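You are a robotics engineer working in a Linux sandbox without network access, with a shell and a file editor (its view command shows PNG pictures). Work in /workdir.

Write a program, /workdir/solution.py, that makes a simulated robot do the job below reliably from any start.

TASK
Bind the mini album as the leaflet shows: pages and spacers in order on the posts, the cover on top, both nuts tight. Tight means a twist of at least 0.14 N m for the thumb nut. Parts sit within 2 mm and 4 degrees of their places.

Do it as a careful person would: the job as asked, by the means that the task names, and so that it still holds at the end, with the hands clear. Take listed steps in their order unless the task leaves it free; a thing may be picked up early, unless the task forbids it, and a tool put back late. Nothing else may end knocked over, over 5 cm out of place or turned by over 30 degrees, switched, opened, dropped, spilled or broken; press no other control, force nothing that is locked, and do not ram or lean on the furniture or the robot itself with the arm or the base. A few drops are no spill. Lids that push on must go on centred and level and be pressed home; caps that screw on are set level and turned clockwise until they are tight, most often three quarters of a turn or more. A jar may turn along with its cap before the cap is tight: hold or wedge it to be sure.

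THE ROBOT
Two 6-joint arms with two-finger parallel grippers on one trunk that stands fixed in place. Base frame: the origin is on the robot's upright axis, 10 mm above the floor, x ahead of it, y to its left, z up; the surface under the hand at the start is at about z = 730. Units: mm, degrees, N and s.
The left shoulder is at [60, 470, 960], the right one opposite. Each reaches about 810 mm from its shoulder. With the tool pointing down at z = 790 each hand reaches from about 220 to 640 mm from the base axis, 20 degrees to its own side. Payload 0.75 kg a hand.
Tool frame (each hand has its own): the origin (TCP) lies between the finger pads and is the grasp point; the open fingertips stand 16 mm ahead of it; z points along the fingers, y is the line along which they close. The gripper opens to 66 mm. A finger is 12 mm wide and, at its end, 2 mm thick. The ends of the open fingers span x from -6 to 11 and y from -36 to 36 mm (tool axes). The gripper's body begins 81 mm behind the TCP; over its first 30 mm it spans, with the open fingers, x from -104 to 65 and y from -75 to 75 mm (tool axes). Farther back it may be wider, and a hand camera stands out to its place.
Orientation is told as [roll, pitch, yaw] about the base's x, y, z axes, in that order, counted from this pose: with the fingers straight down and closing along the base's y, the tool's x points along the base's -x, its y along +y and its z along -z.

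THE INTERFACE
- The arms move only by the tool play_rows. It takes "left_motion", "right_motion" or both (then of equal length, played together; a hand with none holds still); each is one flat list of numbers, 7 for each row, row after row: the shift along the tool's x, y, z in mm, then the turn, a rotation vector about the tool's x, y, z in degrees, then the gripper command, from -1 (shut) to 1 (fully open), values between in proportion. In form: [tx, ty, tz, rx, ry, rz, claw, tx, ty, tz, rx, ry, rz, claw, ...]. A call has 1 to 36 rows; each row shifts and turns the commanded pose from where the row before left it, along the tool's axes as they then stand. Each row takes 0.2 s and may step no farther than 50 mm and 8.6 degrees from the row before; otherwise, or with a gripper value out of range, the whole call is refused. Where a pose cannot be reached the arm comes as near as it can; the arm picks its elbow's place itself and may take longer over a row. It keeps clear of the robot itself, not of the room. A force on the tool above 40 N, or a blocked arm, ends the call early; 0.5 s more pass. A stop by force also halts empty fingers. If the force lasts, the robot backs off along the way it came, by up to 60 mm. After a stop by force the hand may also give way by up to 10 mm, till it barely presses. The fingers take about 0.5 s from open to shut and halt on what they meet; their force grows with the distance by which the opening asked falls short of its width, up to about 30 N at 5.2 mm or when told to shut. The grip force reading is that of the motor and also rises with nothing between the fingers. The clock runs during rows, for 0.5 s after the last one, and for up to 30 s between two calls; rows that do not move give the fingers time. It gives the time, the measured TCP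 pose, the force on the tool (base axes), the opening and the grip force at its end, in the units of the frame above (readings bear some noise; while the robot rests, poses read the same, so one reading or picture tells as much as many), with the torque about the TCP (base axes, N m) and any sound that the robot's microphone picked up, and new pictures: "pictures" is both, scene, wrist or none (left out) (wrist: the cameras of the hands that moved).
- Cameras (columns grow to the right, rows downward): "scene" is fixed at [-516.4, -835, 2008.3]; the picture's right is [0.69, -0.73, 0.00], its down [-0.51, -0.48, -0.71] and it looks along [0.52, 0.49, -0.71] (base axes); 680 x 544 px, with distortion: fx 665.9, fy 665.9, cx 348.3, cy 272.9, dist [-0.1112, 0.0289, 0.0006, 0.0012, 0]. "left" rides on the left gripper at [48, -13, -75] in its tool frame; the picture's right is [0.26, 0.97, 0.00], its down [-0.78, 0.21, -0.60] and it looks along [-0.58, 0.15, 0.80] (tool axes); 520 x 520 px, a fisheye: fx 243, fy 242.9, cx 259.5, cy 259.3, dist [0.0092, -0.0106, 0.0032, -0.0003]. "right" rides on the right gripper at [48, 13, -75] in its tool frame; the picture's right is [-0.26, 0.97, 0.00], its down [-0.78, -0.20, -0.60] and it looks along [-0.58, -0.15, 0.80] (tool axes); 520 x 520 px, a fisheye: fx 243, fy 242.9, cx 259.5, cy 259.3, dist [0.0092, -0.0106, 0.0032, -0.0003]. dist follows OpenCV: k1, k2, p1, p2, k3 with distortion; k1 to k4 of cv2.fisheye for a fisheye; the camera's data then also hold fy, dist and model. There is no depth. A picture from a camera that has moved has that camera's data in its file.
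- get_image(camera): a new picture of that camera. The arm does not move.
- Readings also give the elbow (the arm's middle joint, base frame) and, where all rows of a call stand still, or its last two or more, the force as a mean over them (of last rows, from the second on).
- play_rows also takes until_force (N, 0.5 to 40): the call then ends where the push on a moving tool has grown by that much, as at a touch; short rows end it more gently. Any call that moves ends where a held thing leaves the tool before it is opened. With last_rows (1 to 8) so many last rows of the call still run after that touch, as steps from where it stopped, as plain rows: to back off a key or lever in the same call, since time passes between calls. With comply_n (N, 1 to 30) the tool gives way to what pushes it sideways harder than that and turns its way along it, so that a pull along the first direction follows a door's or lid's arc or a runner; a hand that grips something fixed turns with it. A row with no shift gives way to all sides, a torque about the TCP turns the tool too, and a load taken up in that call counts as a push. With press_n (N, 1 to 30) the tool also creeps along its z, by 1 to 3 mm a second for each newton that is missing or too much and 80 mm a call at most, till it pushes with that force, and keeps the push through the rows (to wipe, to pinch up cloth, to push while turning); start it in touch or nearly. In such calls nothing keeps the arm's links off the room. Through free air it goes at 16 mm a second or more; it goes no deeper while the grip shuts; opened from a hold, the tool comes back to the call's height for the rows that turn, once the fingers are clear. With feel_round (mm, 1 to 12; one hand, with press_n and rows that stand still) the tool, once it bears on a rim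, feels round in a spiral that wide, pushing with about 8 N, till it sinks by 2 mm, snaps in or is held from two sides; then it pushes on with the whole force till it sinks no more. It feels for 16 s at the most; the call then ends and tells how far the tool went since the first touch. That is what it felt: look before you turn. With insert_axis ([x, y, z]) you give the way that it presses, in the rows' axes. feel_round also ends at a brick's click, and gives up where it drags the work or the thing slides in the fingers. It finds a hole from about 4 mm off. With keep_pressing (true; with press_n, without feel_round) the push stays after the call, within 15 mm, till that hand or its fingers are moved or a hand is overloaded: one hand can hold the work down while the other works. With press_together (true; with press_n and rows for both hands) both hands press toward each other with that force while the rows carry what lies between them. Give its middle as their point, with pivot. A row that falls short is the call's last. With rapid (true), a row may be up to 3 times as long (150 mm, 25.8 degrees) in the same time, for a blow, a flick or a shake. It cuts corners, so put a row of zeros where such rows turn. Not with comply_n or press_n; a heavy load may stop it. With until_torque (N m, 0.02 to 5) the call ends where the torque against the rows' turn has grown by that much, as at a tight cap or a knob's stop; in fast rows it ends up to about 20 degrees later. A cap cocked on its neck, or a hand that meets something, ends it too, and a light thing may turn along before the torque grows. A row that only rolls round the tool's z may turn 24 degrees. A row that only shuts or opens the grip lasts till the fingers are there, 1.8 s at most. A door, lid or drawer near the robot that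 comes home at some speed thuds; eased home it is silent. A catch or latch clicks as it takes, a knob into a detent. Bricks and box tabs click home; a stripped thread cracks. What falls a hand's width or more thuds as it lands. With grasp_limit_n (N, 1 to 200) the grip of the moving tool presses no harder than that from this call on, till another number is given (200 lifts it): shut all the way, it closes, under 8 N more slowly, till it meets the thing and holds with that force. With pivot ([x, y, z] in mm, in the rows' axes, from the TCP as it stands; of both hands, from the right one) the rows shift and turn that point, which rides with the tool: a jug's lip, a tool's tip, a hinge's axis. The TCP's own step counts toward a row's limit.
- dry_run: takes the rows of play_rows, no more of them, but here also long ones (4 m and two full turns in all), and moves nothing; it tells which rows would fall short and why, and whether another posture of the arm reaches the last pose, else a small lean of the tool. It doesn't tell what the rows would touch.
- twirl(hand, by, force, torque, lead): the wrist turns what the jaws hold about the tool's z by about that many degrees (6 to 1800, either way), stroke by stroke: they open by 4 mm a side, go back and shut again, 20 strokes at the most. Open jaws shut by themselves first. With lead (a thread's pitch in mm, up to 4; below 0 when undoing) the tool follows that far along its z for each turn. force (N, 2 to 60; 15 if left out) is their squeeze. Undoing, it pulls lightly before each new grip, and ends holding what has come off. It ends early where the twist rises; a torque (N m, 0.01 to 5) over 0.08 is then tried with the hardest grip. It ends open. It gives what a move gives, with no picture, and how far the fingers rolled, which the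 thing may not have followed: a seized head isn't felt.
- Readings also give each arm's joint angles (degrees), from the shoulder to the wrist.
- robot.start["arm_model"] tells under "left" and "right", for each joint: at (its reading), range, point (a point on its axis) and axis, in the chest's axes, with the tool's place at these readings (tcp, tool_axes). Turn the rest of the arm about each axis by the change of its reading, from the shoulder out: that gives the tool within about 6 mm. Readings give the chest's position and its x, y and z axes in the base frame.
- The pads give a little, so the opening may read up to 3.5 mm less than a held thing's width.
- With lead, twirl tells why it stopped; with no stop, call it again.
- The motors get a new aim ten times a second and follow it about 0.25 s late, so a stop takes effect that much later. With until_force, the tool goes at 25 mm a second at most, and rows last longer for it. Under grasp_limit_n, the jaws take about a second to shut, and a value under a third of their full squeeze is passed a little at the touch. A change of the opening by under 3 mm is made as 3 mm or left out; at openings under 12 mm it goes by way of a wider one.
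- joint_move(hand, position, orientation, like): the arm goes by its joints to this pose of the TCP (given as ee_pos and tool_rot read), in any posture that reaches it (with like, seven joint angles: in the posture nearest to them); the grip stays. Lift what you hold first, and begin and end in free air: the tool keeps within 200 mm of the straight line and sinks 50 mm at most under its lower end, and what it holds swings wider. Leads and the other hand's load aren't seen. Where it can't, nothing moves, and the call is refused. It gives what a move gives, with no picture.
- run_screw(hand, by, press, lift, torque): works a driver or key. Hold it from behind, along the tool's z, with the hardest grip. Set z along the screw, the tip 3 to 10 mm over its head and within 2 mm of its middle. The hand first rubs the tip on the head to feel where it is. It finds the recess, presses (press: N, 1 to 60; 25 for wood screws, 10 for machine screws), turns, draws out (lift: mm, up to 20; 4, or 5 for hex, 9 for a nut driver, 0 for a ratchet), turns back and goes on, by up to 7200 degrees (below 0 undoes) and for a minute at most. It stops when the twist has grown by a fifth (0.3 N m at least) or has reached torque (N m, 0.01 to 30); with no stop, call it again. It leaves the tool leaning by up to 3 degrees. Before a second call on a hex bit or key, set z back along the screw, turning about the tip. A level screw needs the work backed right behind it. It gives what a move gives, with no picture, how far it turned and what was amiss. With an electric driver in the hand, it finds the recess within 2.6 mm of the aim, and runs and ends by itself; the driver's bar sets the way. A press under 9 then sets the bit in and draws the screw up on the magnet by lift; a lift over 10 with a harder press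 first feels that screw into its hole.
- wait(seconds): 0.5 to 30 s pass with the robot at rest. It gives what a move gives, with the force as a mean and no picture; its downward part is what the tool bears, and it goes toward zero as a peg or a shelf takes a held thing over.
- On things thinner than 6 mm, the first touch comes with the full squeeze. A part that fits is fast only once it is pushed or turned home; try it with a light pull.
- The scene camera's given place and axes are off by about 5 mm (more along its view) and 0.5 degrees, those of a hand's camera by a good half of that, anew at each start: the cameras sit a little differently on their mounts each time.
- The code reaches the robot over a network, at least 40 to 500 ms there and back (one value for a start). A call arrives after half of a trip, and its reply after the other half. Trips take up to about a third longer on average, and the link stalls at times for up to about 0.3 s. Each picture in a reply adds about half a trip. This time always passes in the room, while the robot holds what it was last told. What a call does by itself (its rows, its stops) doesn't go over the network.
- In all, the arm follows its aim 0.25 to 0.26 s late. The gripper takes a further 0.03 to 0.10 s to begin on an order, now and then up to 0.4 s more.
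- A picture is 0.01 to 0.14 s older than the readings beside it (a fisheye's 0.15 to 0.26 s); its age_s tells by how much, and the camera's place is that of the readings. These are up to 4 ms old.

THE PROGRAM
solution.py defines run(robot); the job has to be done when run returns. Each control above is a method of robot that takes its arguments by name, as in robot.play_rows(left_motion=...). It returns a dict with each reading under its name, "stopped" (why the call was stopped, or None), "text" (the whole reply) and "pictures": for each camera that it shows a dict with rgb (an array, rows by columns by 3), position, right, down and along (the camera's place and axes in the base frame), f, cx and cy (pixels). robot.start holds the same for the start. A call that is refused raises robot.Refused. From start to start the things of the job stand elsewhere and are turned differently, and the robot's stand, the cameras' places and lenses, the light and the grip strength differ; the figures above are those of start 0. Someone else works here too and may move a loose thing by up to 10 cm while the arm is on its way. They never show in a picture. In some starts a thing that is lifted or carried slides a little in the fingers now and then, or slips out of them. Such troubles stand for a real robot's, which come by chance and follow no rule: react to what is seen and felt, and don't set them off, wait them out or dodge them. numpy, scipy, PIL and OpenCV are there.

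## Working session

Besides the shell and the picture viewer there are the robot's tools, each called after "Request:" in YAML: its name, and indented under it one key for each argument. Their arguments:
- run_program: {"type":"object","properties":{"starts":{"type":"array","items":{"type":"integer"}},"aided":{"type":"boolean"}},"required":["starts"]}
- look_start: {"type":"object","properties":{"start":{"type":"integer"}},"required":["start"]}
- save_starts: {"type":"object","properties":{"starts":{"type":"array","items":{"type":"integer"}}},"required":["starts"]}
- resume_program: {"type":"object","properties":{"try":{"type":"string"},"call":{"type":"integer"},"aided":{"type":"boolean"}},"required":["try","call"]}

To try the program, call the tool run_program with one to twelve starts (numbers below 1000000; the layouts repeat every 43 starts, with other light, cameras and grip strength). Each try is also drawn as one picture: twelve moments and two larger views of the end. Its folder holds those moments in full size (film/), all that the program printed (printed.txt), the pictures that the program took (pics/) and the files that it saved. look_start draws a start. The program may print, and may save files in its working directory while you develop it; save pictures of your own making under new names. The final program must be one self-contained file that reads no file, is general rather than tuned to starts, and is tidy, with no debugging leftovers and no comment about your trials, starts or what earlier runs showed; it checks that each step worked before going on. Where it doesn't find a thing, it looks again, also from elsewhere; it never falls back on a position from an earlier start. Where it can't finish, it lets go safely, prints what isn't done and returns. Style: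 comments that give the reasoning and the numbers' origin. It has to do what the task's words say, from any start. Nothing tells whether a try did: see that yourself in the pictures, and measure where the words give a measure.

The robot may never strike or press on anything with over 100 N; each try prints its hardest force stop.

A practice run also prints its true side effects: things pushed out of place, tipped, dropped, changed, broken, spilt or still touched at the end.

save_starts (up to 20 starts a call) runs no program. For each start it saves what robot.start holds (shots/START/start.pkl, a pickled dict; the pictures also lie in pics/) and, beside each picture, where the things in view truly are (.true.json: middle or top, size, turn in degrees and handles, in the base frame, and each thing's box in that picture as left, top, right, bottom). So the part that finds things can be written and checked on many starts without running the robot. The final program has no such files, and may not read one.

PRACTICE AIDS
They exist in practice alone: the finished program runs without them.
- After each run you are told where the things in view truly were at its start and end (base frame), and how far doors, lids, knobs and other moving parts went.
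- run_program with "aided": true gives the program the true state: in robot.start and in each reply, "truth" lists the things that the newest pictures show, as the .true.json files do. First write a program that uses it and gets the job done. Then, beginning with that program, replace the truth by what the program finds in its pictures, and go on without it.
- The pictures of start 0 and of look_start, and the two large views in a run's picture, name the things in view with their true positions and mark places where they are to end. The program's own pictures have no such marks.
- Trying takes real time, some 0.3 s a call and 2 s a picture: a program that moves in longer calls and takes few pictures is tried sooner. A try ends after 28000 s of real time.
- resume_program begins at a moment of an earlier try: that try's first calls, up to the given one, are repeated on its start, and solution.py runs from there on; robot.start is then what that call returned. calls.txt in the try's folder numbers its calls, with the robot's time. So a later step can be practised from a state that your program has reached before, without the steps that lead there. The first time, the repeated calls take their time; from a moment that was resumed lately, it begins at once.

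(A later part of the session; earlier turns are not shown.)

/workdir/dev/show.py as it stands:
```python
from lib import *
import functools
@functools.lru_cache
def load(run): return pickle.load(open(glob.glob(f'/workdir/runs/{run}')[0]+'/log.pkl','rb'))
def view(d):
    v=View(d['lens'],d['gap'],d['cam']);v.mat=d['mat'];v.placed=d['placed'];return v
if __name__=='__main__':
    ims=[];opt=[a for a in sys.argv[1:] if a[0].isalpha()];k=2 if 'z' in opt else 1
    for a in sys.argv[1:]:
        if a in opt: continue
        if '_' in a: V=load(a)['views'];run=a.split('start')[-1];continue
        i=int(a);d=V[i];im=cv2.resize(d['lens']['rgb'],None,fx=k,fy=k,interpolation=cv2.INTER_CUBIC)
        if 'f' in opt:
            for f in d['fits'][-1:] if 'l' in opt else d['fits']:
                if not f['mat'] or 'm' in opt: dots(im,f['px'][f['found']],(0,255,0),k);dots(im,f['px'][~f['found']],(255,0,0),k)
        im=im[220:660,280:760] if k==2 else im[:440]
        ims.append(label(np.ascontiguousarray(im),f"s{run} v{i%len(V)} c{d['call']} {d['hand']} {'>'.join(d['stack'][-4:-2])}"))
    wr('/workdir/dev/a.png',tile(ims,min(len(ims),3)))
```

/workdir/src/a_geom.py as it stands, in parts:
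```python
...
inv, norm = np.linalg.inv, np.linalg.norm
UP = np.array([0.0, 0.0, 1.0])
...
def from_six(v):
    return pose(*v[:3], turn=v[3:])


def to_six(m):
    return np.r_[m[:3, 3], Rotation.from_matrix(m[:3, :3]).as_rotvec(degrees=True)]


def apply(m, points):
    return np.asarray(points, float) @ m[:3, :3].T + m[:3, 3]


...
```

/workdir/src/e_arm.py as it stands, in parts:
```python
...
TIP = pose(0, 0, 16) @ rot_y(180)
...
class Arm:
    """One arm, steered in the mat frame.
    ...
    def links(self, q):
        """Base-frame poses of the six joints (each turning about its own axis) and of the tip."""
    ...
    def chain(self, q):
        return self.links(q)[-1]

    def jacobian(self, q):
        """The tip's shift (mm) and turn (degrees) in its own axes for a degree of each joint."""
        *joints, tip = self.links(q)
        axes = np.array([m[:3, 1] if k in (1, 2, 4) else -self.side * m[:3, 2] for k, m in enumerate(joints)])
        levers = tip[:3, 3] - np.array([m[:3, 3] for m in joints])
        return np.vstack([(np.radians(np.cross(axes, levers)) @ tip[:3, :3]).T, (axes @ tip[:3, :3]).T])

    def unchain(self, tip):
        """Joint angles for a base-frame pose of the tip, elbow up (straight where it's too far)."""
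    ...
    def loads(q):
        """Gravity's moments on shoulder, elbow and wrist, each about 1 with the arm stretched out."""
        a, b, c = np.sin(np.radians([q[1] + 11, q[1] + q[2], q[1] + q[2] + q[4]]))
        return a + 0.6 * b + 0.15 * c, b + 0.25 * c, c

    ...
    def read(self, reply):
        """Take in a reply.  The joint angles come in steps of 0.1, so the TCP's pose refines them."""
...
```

```bash
cd /workdir/dev && cat > z5.py <<'E'
from show import *
import re
class R: start=pickle.load(open('../shots/2/start.pkl','rb'))
for run in ('035_start4','035_start7','036_start6','036_start11'):
  C=load(run)['calls'];N=open(f'../runs/{run}/notes.txt').read()
  for c in map(int,re.findall(r'\[c(\d+) v\d+\]   pressed',N)):
    n,k,r=C[c-1];h='left' if 'left_motion' in k else 'right';o='right' if h=='left' else 'left'
    a=Arm(R,h);a.read(C[c-2][2]);q0=a.q.copy();a.read(r);T=a.chain(a.q);J=a.jacobian(a.q)
    at=a.chain(q0)@inv(TIP)
    for row in np.reshape(k[h+'_motion'],(-1,7)): at=at@from_six(row[:6])
    da=a.unchain(at@TIP)-q0
    b=Arm(R,o);b.read(r);Tb=b.chain(b.q)
    print(run,h,'q',a.q.round(),'aim',da,'lag',da-(a.q-q0),'lever',np.degrees(J[:3].T@(T[:3,:3].T@-UP))/1000)
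    print('     links in other tip frame r,z',[(round(norm(p[:2])),round(p[2])) for p in [apply(inv(Tb),m[:3,3]) for m in a.links(a.q)[2:]]+list(apply(inv(Tb)@T,[[104,0,127],[104,0,200],[104,0,97]]))])
C=load('036_start11')['calls']
for c in (264,265,266,270,271,272,273,277,279,280): r=C[c-1][2];print(c,r['right_ee_pos'],r['right_tool_rot'],r['right_ft_force'],r['left_ee_pos'],r['right_joint angles'])
E
python z5.py; grep -E '^ *(264|265|266|272|273|280)\b' ../runs/036_start11/calls.txt | cut -c1-100; ls ../runs/036_start11/film
```

```text
035_start4 right q [  41.   35.  113.   87.   38. -132.] aim [ 0.05  1.98 -0.33  2.18 -0.15 -2.7 ] lag [ 0.04  0.94 -0.05 -0.11 -0.15 -0.3 ] lever [-0.    0.47  0.25 -0.07 -0.11  0.  ]
     links in other tip frame r,z [(374, 422), (269, 164), (269, 164), (269, 164), (119, 9), (133, 173), (184, 225), (112, 151)]
035_start4 left q [  49.   32.  123.  119.   33. -151.] aim [ 0.01  1.92 -0.35  2.22  0.73 -2.6 ] lag [ 0.12  0.76  0.03 -0.29 -0.68  0.18] lever [ 0.    0.47  0.26 -0.04 -0.14 -0.  ]
     links in other tip frame r,z [(391, 409), (271, 139), (271, 139), (271, 139), (113, 0), (142, 161), (195, 209), (121, 142)]
035_start7 right q [  47.   31.  126.  101.   42. -149.] aim [-0.03  2.07 -0.3   1.96  0.31 -2.64] lag [-0.23  0.87  0.25 -0.33 -0.17 -0.42] lever [-0.    0.41  0.21 -0.06 -0.14  0.  ]
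     links in other tip frame r,z [(386, 393), (278, 126), (278, 126), (278, 126), (121, -11), (154, 149), (206, 196), (134, 130)]
035_start7 left q [  50.   29.  122.  113.   31. -142.] aim [ 0.11  1.89 -0.27  2.66  0.54 -2.99] lag [-0.05  0.74  0.22 -0.31 -0.27 -0.08] lever [-0.    0.47  0.27 -0.05 -0.13 -0.  ]
     links in other tip frame r,z [(396, 411), (276, 148), (276, 148), (276, 148), (112, 9), (142, 170), (197, 217), (119, 151)]
036_start6 right q [  56.   40.  106.  106.   35. -140.] aim [-0.06  3.69 -0.91  4.    0.67 -4.87] lag [-0.05  1.49  0.79 -0.41 -0.94  0.01] lever [-0.    0.53  0.29 -0.07 -0.13  0.  ]
     links in other tip frame r,z [(416, 378), (264, 128), (264, 128), (264, 128), (100, 1), (138, 160), (193, 203), (116, 142)]
036_start6 left q [  33.   32.  124.   83.   47. -150.] aim [-0.04  4.46 -0.84  3.36 -0.58 -4.93] lag [-0.16  2.41  0.6  -0.51 -0.89 -0.42] lever [-0.    0.38  0.17 -0.06 -0.14 -0.  ]
     links in other tip frame r,z [(337, 401), (267, 129), (267, 129), (267, 129), (103, -9), (134, 152), (189, 199), (112, 133)]
036_start11 right q [  37.   40.  103.   75.   50. -130.] aim [ 0.1   3.44 -0.55  2.4  -0.93 -3.59] lag [ 0.1   1.82  0.51 -1.18 -0.54 -0.39] lever [ 0.    0.47  0.24 -0.1  -0.11  0.  ]
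     links in other tip frame r,z [(393, 359), (275, 126), (275, 126), (275, 126), (104, -5), (142, 155), (199, 199), (118, 137)]
036_start11 left q [  43.   34.  115.   99.   37. -141.] aim [-0.03  4.06 -0.7   4.56  0.37 -5.68] lag [ 0.33  1.78  0.65 -0.44 -0.66 -0.37] lever [-0.    0.48  0.26 -0.07 -0.12 -0.  ]
     links in other tip frame r,z [(396, 387), (274, 132), (274, 132), (274, 132), (110, -8), (141, 153), (196, 201), (118, 134)]
264 [336.9, -55.7, 800.9] [1.7, 0.3, 88.5] [2.4, 2.5, 1.0] [325.5, 65.7, 787.1] [55.8, 40.8, 0.0, 78.6, 1.4, 61.8, -33.4]
265 [335.7, -56.4, 800.3] [-1.9, -0.5, -89.1] [1.8, 2.3, 4.6] [325.5, 65.7, 787.1] [55.8, 40.8, 0.0, 78.8, 1.5, 61.8, 144.2]
266 [336.5, -54.8, 804.0] [-0.4, -1.6, -160.9] [-3.0, -5.0, 1.8] [325.7, 65.7, 787.1] [55.8, 40.5, 0.0, 78.5, 1.4, 62.0, -144.0]
270 [323.5, -61.2, 796.9] [-0.6, -0.5, -161.0] [-2.3, -4.1, 2.4] [325.8, 65.7, 787.1] [56.9, 38.5, 0.0, 84.0, 0.9, 57.6, -142.6]
271 [323.5, -60.7, 796.8] [-0.7, -0.5, -161.0] [0.7, 1.0, 2.8] [325.8, 65.7, 787.1] [56.9, 38.5, 0.0, 84.0, 1.0, 57.5, -142.7]
272 [323.8, -62.0, 796.5] [-0.9, 0.4, -87.9] [-1.4, -1.5, 1.3] [325.8, 65.6, 787.1] [56.7, 38.6, 0.0, 83.9, 1.2, 57.7, 143.9]
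273 [323.7, -61.6, 795.9] [-0.7, -0.6, -160.1] [-0.9, -1.1, 1.7] [325.8, 65.6, 787.1] [56.8, 38.6, 0.0, 84.0, 1.1, 57.5, -143.7]
277 [323.7, -61.2, 792.7] [0.0, -1.4, -160.1] [-3.2, -3.5, 2.0] [325.8, 65.6, 787.1] [56.8, 39.6, 0.0, 82.8, 0.9, 58.6, -143.6]
279 [322.9, -62.1, 791.3] [-1.5, -0.8, -87.7] [-2.1, -3.6, 5.0] [325.9, 65.4, 787.0] [56.9, 39.8, 0.0, 82.8, 0.9, 58.9, 144.1]
280 [339.2, -74.8, 791.0] [1.6, -1.2, -161.2] [7.5, -8.0, 4.5] [322.9, 63.0, 786.9] [55.0, 39.8, 0.0, 82.9, -0.7, 59.2, -143.4]
264 608.2 s play_rows
265 610.7 s play_rows
266 614.7 s play_rows
272 626.1 s play_rows
273 630.2 s play_rows
280 645.1 s play_rows
00_0s.png
01_45s.png
02_74s.png
03_110s.png
04_141s.png
05_198s.png
06_250s.png
07_347s.png
08_430s.png
09_596s.png
10_703s.png
11_815s.png
```

```bash
cd /workdir/dev && python show.py 036_start11 96 98 99 100 101 102 f m; python - <<'E'
from show import *
V=load('036_start11')['views']
for i in range(95,104):
    d=V[i];t=inv(d['mat'])@d['cam'];print(i,d['placed'],[round(f['share'],2) for f in d['fits'] if f['mat']],t[:3,3],to_six(inv(d['guess'])@t),d['q'].round())
E
```

```text
95 True [np.float64(0.7), np.float64(0.7), np.float64(0.7)] [ 259.38 -120.16    5.43] [ 0.27  0.07  0.02 -0.01 -0.03 -0.07] [50. 38. 91.  2. 52. -8.]
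96 True [np.float64(0.89)] [ 198.06 -109.07   78.15] [-0.02 -0.16 -0.01  0.03 -0.06  0.1 ] [ 55.  38.  75.   3.  66. -42.]
97 True [np.float64(0.9)] [ 198.73 -115.38   69.8 ] [-0.27  0.15 -0.05  0.06  0.04 -0.04] [ 55.  38.  77.   2.  65. -34.]
98 True [np.float64(0.86)] [ 201.26 -121.85   37.01] [ 0.41  0.22  0.14 -0.03  0.03  0.  ] [ 56.  41.  79.   1.  62. -33.]
99 True [np.float64(0.93)] [  84.24 -120.77   52.57] [-0.3  -0.4  -0.48  0.04 -0.02  0.09] [  43.   29.  117.   90.   36. -130.]
100 True [np.float64(0.83)] [ 199.83 -121.79   39.73] [-0.22 -0.72  0.29 -0.05 -0.2  -0.49] [  56.   41.   79.    1.   62. -144.]
101 True [np.float64(0.78)] [ 202.8  -135.76   31.66] [-0.1  -0.13 -0.27 -0.05  0.07  0.09] [  57.   39.   84.    1.   57. -144.]
102 True [np.float64(0.82)] [ 220.63 -123.53   26.9 ] [-0.21  0.77  0.21  0.1   0.05  0.1 ] [  55.   40.   83.   -1.   59. -143.]
103 True [np.float64(0.85)] [ 141.74 -135.38  101.66] [ 0.18 -0.57  0.09 -0.03 -0.07  0.3 ] [ 62.  41.  65.   1.  74. -28.]
```

View /workdir/dev/a.png

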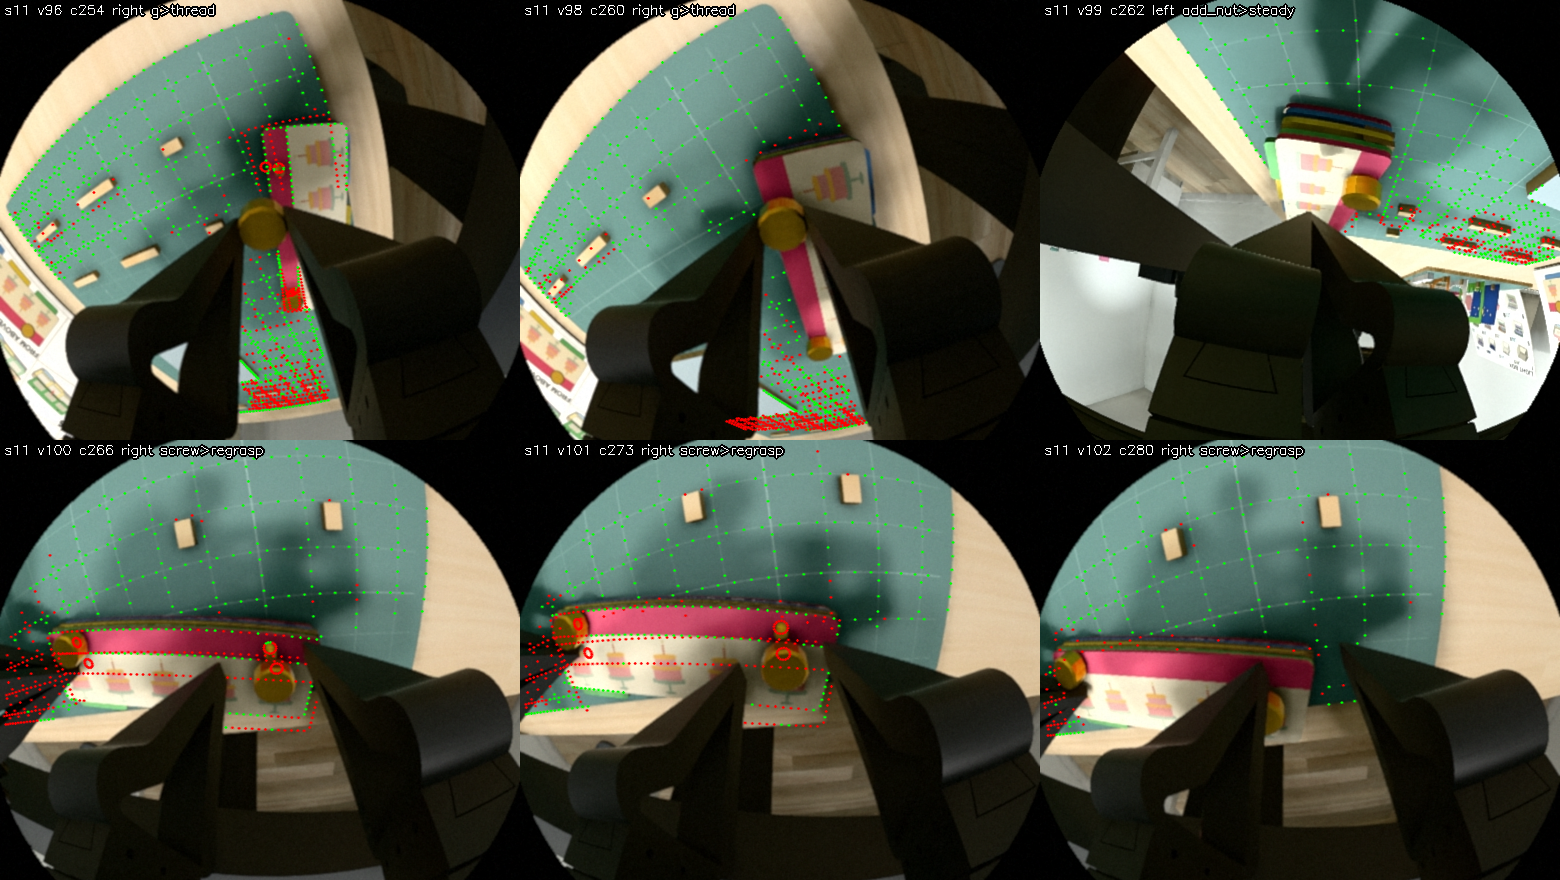

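```bash
cd /workdir/dev && cat > cl.py <<'E'
from show import *
class R: start=pickle.load(open('../shots/2/start.pkl','rb'))
C=load(sys.argv[1])['calls'];lo,hi=map(int,sys.argv[2:4]);A={h:Arm(R,h) for h in('left','right')}
for c in range(lo,hi+1):
    n,k,r=C[c-1];h='left' if 'left_motion' in k else 'right'
    if n!='play_rows': print(c,n);continue
    a=A[h];a.read(next(x[2] for x in C[c-2::-1] if h+'_ee_pos' in x[2]));q0=a.q.copy();a.read(r);at=a.chain(q0)@inv(TIP);rows=np.reshape(k[h+'_motion'],(-1,7))
    for row in rows: at=at@from_six(row[:6])
    print(c,h[0],len(rows),'aim',(a.unchain(at@TIP)-q0).round(1),'dq',(a.q-q0).round(1),'z',r[h+'_ee_pos'][2],'gap',a.gap,r['stopped'] or '')
E
python cl.py 036_start11 259 281; python cl.py 036_start6 320 331;  python show.py 036_start6 105 113 114 f l
```

```text
259 r 5 aim [ 0.   0.7  0.1  0.  -0.9 -0. ] dq [ 0.   0.7  0.  -0.  -0.8  0. ] z 801.3 gap 18.8 
260 get_image
261 r 4 aim [-0.  -0.4 -0.1 -0.   0.5  0. ] dq [ 0.  0.  0. -0. -0.  0.] z 801.2 gap 18.8 
262 l 20 aim [  26.7   39.3   -0.2   88.4  -35.1 -102.5] dq [  26.5   37.6    0.9   87.4  -35.3 -102.2] z 814.0 gap 0.0 
263 l 5 aim [-0.4  3.6 -0.5  3.9  0.8 -5.2] dq [-0.   3.5 -0.5  4.1  0.1 -5.3] z 792.5 gap 0.0 
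264 l 14 aim [-0.   4.1 -0.7  4.6  0.4 -5.7] dq [-0.4  2.3 -1.3  5.   1.  -5.3] z 787.1 gap 0.0 
265 r 8 aim [  0.    0.    0.    0.   -0.  178.4] dq [  0.   -0.    0.2   0.1   0.  177.6] z 800.3 gap 18.5 
266 r 16 aim [  -0.     0.     0.     0.    -0.  -289.2] dq [   0.    -0.3   -0.3   -0.1    0.2 -288.2] z 804.0 gap 34.6 
267 r 7 aim [ 1.  -5.4  4.2 -0.9 -3.8  1.9] dq [ 0.8 -3.   4.  -0.6 -3.4  1.4] z 812.4 gap 34.6 
268 r 2 aim [ 0.1  1.3  0.6  0.1 -0.2 -0.3] dq [ 0.3 -0.   0.7 -0.2 -0.7 -0. ] z 809.2 gap 34.6 
269 r 2 aim [-0.   1.2  0.3  0.2 -0.1 -0.1] dq [ 0.   0.   0.5  0.1 -0.3 -0. ] z 806.8 gap 34.6 
270 r 2 aim [-0.1  1.1  0.1  0.1 -0.1 -0.1] dq [-0.   1.   0.3  0.2 -0.  -0. ] z 796.9 gap 34.6 
271 r 4 aim [ 0.  0.  0. -0. -0.  0.] dq [-0.   0.  -0.   0.1 -0.1 -0.1] z 796.8 gap 18.8 
272 r 13 aim [ -0.   -0.    0.   -0.    0.  287.7] dq [ -0.2   0.1  -0.1   0.2   0.2 286.6] z 796.5 gap 18.8 
273 r 16 aim [  -0.    -0.     0.     0.     0.  -288.9] dq [   0.1    0.     0.1   -0.1   -0.2 -287.6] z 795.9 gap 35.0 
274 r 4 aim [-0.4 -0.4 -1.9 -0.4  1.1 -0. ] dq [-0.2  0.  -1.5 -0.4  1.  -0.1] z 802.5 gap 35.0 
275 r 2 aim [0.1 0.7 0.3 0.1 0.  0.2] dq [-0.   0.1  0.   0.1 -0.   0. ] z 801.5 gap 35.0 
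276 r 2 aim [0.2 0.6 0.3 0.1 0.  0.1] dq [0.  0.7 0.2 0.1 0.  0.1] z 795.2 gap 35.0 
277 r 2 aim [ 0.1  0.2  0.2  0.  -0.   0.1] dq [0.2 0.2 0.1 0.  0.1 0.1] z 792.7 gap 35.0 
278 r 4 aim [ 0. -0.  0.  0.  0.  0.] dq [ 0.   0.1 -0.  -0.2  0.1  0.1] z 792.1 gap 18.2 
279 r 13 aim [ -0.    0.   -0.   -0.    0.  288.5] dq [  0.    0.1  -0.    0.2   0.2 287.6] z 791.3 gap 18.2 
280 r 16 aim [   0.     0.     0.    -0.     0.  -289.1] dq [  -1.9   -0.     0.1   -1.6    0.3 -287.5] z 791.0 gap 32.3 
281 l 6 aim [ -0.2 -13.1   1.4  -9.8  -1.1  13.5] dq [ -0.3  -9.3   1.4 -10.3  -1.6  13.1] z 841.7 gap 0.0 
320 r 10 aim [   0.    -0.    -0.    -0.     0.  -162.2] dq [   0.    -0.     0.    -0.1   -0.1 -163.4] z 782.5 gap 34.6 
321 r 7 aim [ 0.9  3.1  0.6 -0.1 -0.3 -0.7] dq [ 0.7  0.1 -0.1 -0.6  0.7 -0.6] z 781.8 gap 34.6 
322 r 2 aim [-0.1  0.  -0.1  0.2 -0.6  1.3] dq [-0.   0.   0.   0.  -0.1  0.2] z 781.7 gap 34.6 
323 r 2 aim [-0.1  0.1 -0.1  0.2 -0.5  1.1] dq [-0.1 -0.   0.   0.2 -0.1  0.6] z 781.7 gap 35.0 
324 r 2 aim [-0.1  0.  -0.1  0.1 -0.5  0.5] dq [-0.1 -0.   0.   0.2 -0.3  0.6] z 781.8 gap 37.0 
325 r 4 aim [ 0. -0.  0. -0.  0.  0.] dq [-0.1 -0.  -0.1  0.3 -1.3  0.9] z 782.1 gap 18.8 
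326 r 1 aim [ 0.  0. -0.  0.  0.  5.] dq [ 0.   0.   0.  -0.1  0.   4. ] z 782.1 gap 18.8 
327 r 1 aim [ 0. -0.  0.  0.  0.  5.] dq [ 0.   0.   0.  -0.1 -0.1  5.1] z 782.0 gap 18.8 
328 r 3 aim [ 0. -0.  0.  0. -0. -0.] dq [ 0.  -0.1  0.1 -0.3 -0.1  0.4] z 782.5 gap 30.7 
329 l 6 aim [ -0.2 -14.2   1.2  -7.    2.8  12.1] dq [ -0.2 -13.1   0.9  -6.7   2.2  11.5] z 858.5 gap 0.0 
330 r 5 aim [ 0.1 -3.7 -1.1 -0.8  4.   0. ] dq [ 0.1 -1.8  3.6 -0.2 -2.   0.1] z 782.5 gap 30.7 
331 r 13 aim [-52.1 -55.6  52.5   0.5   5.1  18.3] dq [-52.7 -55.6  53.2   1.9   5.2  17. ] z 943.5 gap 30.7 
```

View /workdir/dev/a.png

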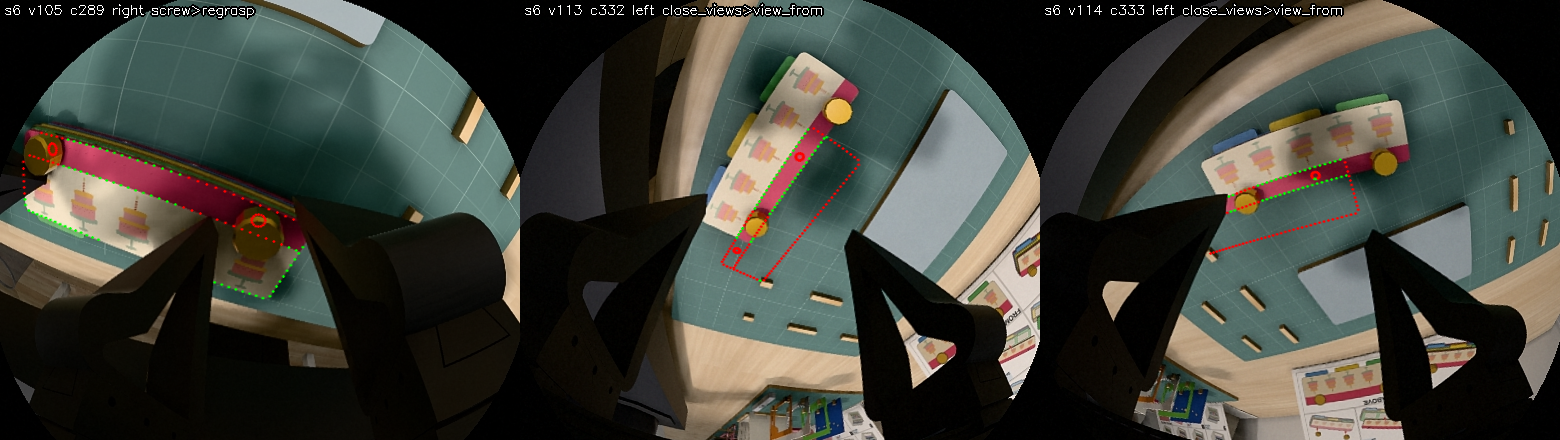

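```bash
cd /workdir/dev && cat > tr.py <<'E'
from show import *
np.set_printoptions(precision=1)
for run in sys.argv[1:]:
  S=load(run)['snaps'];last=-99
  for c in sorted(S):
    if c-last<25: continue
    last=c;d=pickle.loads(S[c]);print(run[4:],c,*[f"{a['hand'][0]} {a['trail'][0]} {a['trail'][1]}" for a in d['arms']])
E
python tr.py 036_start11 036_start6; python cl.py 036_start11 242 258; grep '!!' ../runs/036_start6/notes.txt | cut -c1-250
```

```text
start11 4 l [ 0. -0. -0. -0. -0. -0.] [-0.  0. -0.  0. -0.  0.] r [-0.   0.1 -0.1 -0.1 -0.1  0. ] [ 0.1  0.  -0.   0.   0.1  0.1]
start11 32 l [ 0.  -0.3  0.5  0.3 -0.3 -0.1] [ 0.1 -0.3  0.3  0.2 -0.2 -0.2] r [-0.1  0.1 -0.1  0.  -0.1  0. ] [ 0.1 -0.  -0.   0.   0.1  0.1]
start11 60 l [ 0.  -0.3  0.4  0.7 -0.1 -0.2] [ 0.1 -0.3  0.1  0.2 -0.3 -0.4] r [-0.1 -0.  -0.   0.2 -0.1  0. ] [ 0.1 -0.1  0.1  0.2 -0.1  0. ]
start11 86 l [ 0.  -0.3  0.3  0.6 -0.1 -0. ] [ 0.1 -0.3  0.1 -0.  -0.2 -0.4] r [-0.1 -0.  -0.1  0.1 -0.   0. ] [ 0.1 -0.1  0.1  0.2 -0.1  0.2]
start11 116 l [-0.  -0.3  0.3  0.4 -0.1 -0. ] [ 0.  -0.4  0.2  0.  -0.  -0.2] r [-0.1 -0.  -0.1  0.1 -0.   0. ] [ 0.1 -0.1  0.1  0.2 -0.1  0.2]
start11 142 l [ 0.  -0.6  0.3  0.4 -0.2 -0.2] [ 0.1 -0.5  0.4  0.4 -0.2 -0.2] r [-0.1 -0.  -0.1  0.1 -0.   0. ] [ 0.1 -0.1  0.1  0.2 -0.1  0.2]
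start11 168 l [-0.  -0.3  0.3  0.1 -0.2 -0.1] [ 0.1 -0.4  0.3  0.2 -0.1 -0.2] r [-0.1 -0.  -0.1  0.1 -0.   0. ] [ 0.1 -0.1  0.1  0.2 -0.1  0.2]
start11 200 l [-0.  -0.3  0.3  0.1 -0.2 -0.1] [ 0.1 -0.4  0.3  0.2 -0.1 -0.2] r [-0.1  0.  -0.1  0.1 -0.   0. ] [ 0.1 -0.1  0.1  0.2 -0.1  0.2]
start11 226 l [-0.  -0.3  0.3  0.1 -0.1 -0.1] [ 0.1 -0.3  0.2  0.2 -0.1 -0.3] r [-0.1  0.  -0.1  0.1 -0.2  0.1] [ 0.2  0.2  0.1 -0.  -0.1  0.2]
start11 253 l [-0.  -0.4  0.4 -0.  -0.1 -0.4] [ 0.1 -0.3  0.2  0.3 -0.3 -0.5] r [ 0.1  0.7  0.2  0.1 -0.5  0.2] [ 0.2  0.3  0.4 -0.4 -0.3  0.1]
start11 298 l [-0.2 -0.3  0.  -0.1 -0.  -0.4] [-0.  -0.1 -0.1 -0.  -0.  -0.5] r [ 0.3  1.5  0.3 -0.3 -0.7  0. ] [ 0.7  1.   1.  -0.4 -0.6  0.2]
start11 323 l [-0.2 -0.2 -0.  -0.  -0.1 -0.4] [-0.  -0.1 -0.2 -0.1 -0.  -0.6] r [ 0.3  1.8  0.3 -0.2 -0.9 -0.2] [ 1.   1.4  1.5 -0.7 -0.7  0.3]
start6 4 l [-0.  -0.1 -0.   0.   0.   0.1] [ 0.   0.1  0.1 -0.1  0.  -0. ] r [-0.  -0.  -0.1  0.  -0.1  0. ] [ 0.  0.  0. -0.  0.  0.]
start6 45 l [-0.  -0.1 -0.1  0.1  0.  -0.1] [ 0.2  0.1 -0.1 -0.1  0.1  0.1] r [-0.  -0.2 -0.1  0.3 -0.1  0. ] [ 0.1  0.   0.2  0.1 -0.2  0.1]
start6 75 l [-0.  -0.  -0.1  0.1 -0.  -0.1] [ 0.2  0.1 -0.  -0.1 -0.   0.2] r [-0.  -0.2  0.   0.3 -0.1 -0. ] [ 0.1 -0.1  0.2  0.2 -0.3  0.2]
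start6 100 l [-0.2  0.  -0.2  0.2 -0.  -0.2] [ 0.1  0.1 -0.1  0.1 -0.1 -0.1] r [-0.  -0.2  0.   0.3 -0.1 -0. ] [ 0.1 -0.1  0.2  0.2 -0.3  0.2]
start6 129 l [-0.2  0.  -0.4  0.3 -0.  -0.2] [ 0.1  0.1 -0.1  0.3 -0.1 -0.2] r [-0.  -0.2  0.   0.3 -0.1 -0. ] [ 0.1 -0.1  0.2  0.2 -0.3  0.2]
start6 159 l [-0.1 -0.1 -0.2  0.  -0.1  0. ] [ 0.1  0.1  0.1 -0.  -0.1  0. ] r [-0.  -0.  -0.2  0.3 -0.1 -0.1] [ 0.2 -0.1  0.1  0.2 -0.1  0.4]
start6 186 l [-0.1 -0.1 -0.   0.  -0.3 -0. ] [ 0.   0.   0.3  0.1 -0.2  0.1] r [-0.  -0.  -0.2  0.3 -0.1 -0.1] [ 0.2 -0.1  0.1  0.2 -0.1  0.4]
start6 228 l [-0.  -0.  -0.   0.1 -0.3 -0. ] [ 0.1  0.   0.3  0.2 -0.1 -0.1] r [ 0.   0.  -0.2  0.3  0.  -0.1] [ 0.2 -0.1 -0.   0.2 -0.1  0.3]
start6 273 l [-0.  -0.  -0.   0.1 -0.2 -0.1] [ 0.1  0.1  0.1  0.1 -0.1 -0.1] r [ 0.2  1.5  0.2 -0.1 -0.3  0.5] [ 0.4  0.6  0.3 -0.5 -0.2  0.3]
start6 319 l [-0.1 -0.  -0.  -0.2 -0.2 -0.1] [0.1 0.1 0.1 0.1 0.  0. ] r [ 0.2  2.   0.3 -0.1 -0.3  0.5] [ 0.3  0.6  0.3 -0.5 -0.2  0.2]
242 r 10 aim [-0.   0.1  0.2  0.1 -0.6 50.3] dq [-0.   0.3 -0.   0.2 -0.3 49.6] z 840.6 gap 66.0 
243 r 4 aim [ 0.   0.2  0.3  0.  -0.4 -0.6] dq [ 0.   0.1  0.1  0.  -0.4 -0.4] z 839.3 gap 36.0 
244 r 7 aim [-0.4  3.9  1.1  0.  -4.8  0.4] dq [-0.1  3.7  1.4  0.1 -5.2  0.3] z 803.0 gap 36.0 
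245 r 2 aim [ 0.   1.4  0.3  0.  -0.1 -0.3] dq [-0.   1.3  0.4 -0.1 -0.1 -0. ] z 790.9 gap 36.0 
246 r 2 aim [ 0.   0.5  0.  -0.  -0.1 -0.2] dq [-0.   0.8 -0.   0.  -0.  -0. ] z 784.4 gap 36.0 
247 r 2 aim [ 0.   0.1 -0.1 -0.1 -0.1 -0.2] dq [-0.1  0.3 -0.1  0.   0.  -0.4] z 782.8 gap 36.0 
248 r 2 aim [ 0.1  0.1 -0.1 -0.1 -0.2  0.2] dq [-0.   0.  -0.1  0.  -0.1 -0.2] z 783.1 gap 36.0 
249 r 6 aim [ 0.2  0.  -0.8  0.  -1.6  0.5] dq [ 0.  -0.  -0.5  0.1 -1.7  0.3] z 785.3 gap 36.0 
250 r 2 aim [ 0.1  1.3  0.4  0.   0.1 -0. ] dq [ 0.1  1.2  0.  -0.1 -0.1  0.2] z 775.5 gap 36.0 
251 r 2 aim [-0.   0.5  0.3  0.   0.2 -0.1] dq [ 0.   0.7 -0.   0.1  0.4 -0. ] z 770.0 gap 36.0 
252 r 5 aim [ 0.  0.  0.  0. -0.  0.] dq [ 0.   0.   0.  -0.1  0.   0. ] z 770.0 gap 18.8 
253 r 6 aim [-0.1 -7.5 -1.5  0.   3.9  0.3] dq [ 0.1 -5.2 -1.2 -0.2  3.9  0.3] z 817.3 gap 18.8 
254 r 10 aim [  4.7   7.  -14.2   0.9  10.3 -33.7] dq [  4.5   4.7 -14.2   0.9  10.3 -33.6] z 842.7 gap 18.8 
255 r 5 aim [ 0.4 -0.2  2.6 -0.2 -2.   8.2] dq [ 0.7  0.   1.7 -0.7 -1.4  8.2] z 834.2 gap 18.8 
256 r 8 aim [ 0.4  1.   0.6 -1.  -1.5 -0. ] dq [ 0.1  0.7  1.  -0.6 -2.  -0.3] z 823.9 gap 18.8 
257 r 2 aim [ 0.2  1.   0.6  0.1 -0.2  0.4] dq [ 0.3  1.   0.5  0.2 -0.3  0.5] z 812.6 gap 18.8 
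258 r 2 aim [-0.   0.3  0.1  0.1 -0.1 -0.1] dq [-0.   0.5  0.1  0.   0.1 -0. ] z 808.0 gap 18.8 
[c228 v86]    !! play_rows stopped in row 5 (left hand): the torque grew by the amount asked; the commanded pose is now the measured one {'stopped in row 5 (left hand)': 'the torque grew by the amount asked; the commanded pose is now the measured one
[c319 v111]    !! play_rows stopped in row 13 (right hand): the torque grew by the amount asked; the commanded pose is now the measured one {'stopped in row 13 (right hand)': 'the torque grew by the amount asked; the commanded pose is now the measure
[c328 v112]    !! play_rows None {'right hand out of reach, approached as far as the arm can': "row 1 (row 1: the arm can't take that pose from this posture; short by 0.0 mm and 3.0 degrees)"}
```

```bash
cd /workdir/dev && python - <<'E'
from show import *
for run,h,cs in (('036_start6','left',(287,300,318,319,320,327)),('036_start6','right',(197,210,227,228,229,236)),('035_start4','left',(275,276,290,309,310,311))):
  C=load(run)['calls']
  for c in cs: r=C[c-1][2];print(run,c,r[h+'_ee_pos'],r[h+'_ft_force'],bool(r['stopped']))
E
```

```text
036_start6 287 [294.4, 146.8, 778.8] [-8.2, 7.4, 30.9] False
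036_start6 300 [294.6, 146.1, 779.0] [-8.1, 6.0, 30.1] False
036_start6 318 [294.9, 145.8, 779.0] [-6.9, 4.7, 28.3] False
036_start6 319 [294.9, 145.3, 779.3] [-1.3, 1.3, 4.0] True
036_start6 320 [294.8, 145.3, 779.3] [-1.0, 1.4, 2.8] False
036_start6 327 [295.0, 145.2, 779.4] [-1.3, -0.5, 0.3] False
036_start6 197 [259.6, 23.5, 782.4] [-2.8, -5.3, 17.4] False
036_start6 210 [259.7, 23.8, 782.4] [-3.7, -4.8, 17.2] False
036_start6 227 [260.0, 24.3, 782.8] [-2.3, -5.1, 16.1] False
036_start6 228 [260.2, 24.5, 783.1] [-2.8, -2.7, 3.8] True
036_start6 229 [260.1, 24.5, 783.1] [-3.0, -3.0, 3.9] False
036_start6 236 [260.1, 24.5, 783.1] [-2.8, -2.7, 3.7] False
035_start4 275 [286.6, 65.6, 784.6] [-3.8, 3.7, 4.1] False
035_start4 276 [288.4, 62.6, 782.3] [-2.7, 4.3, 12.5] False
035_start4 290 [288.7, 62.4, 782.2] [-3.2, 3.9, 11.5] False
035_start4 309 [288.9, 62.2, 782.2] [-3.6, 4.7, 10.5] False
035_start4 310 [289.5, 61.9, 782.2] [1.9, -1.4, 0.7] True
035_start4 311 [289.5, 61.9, 782.3] [1.7, -1.3, -0.2] False
```

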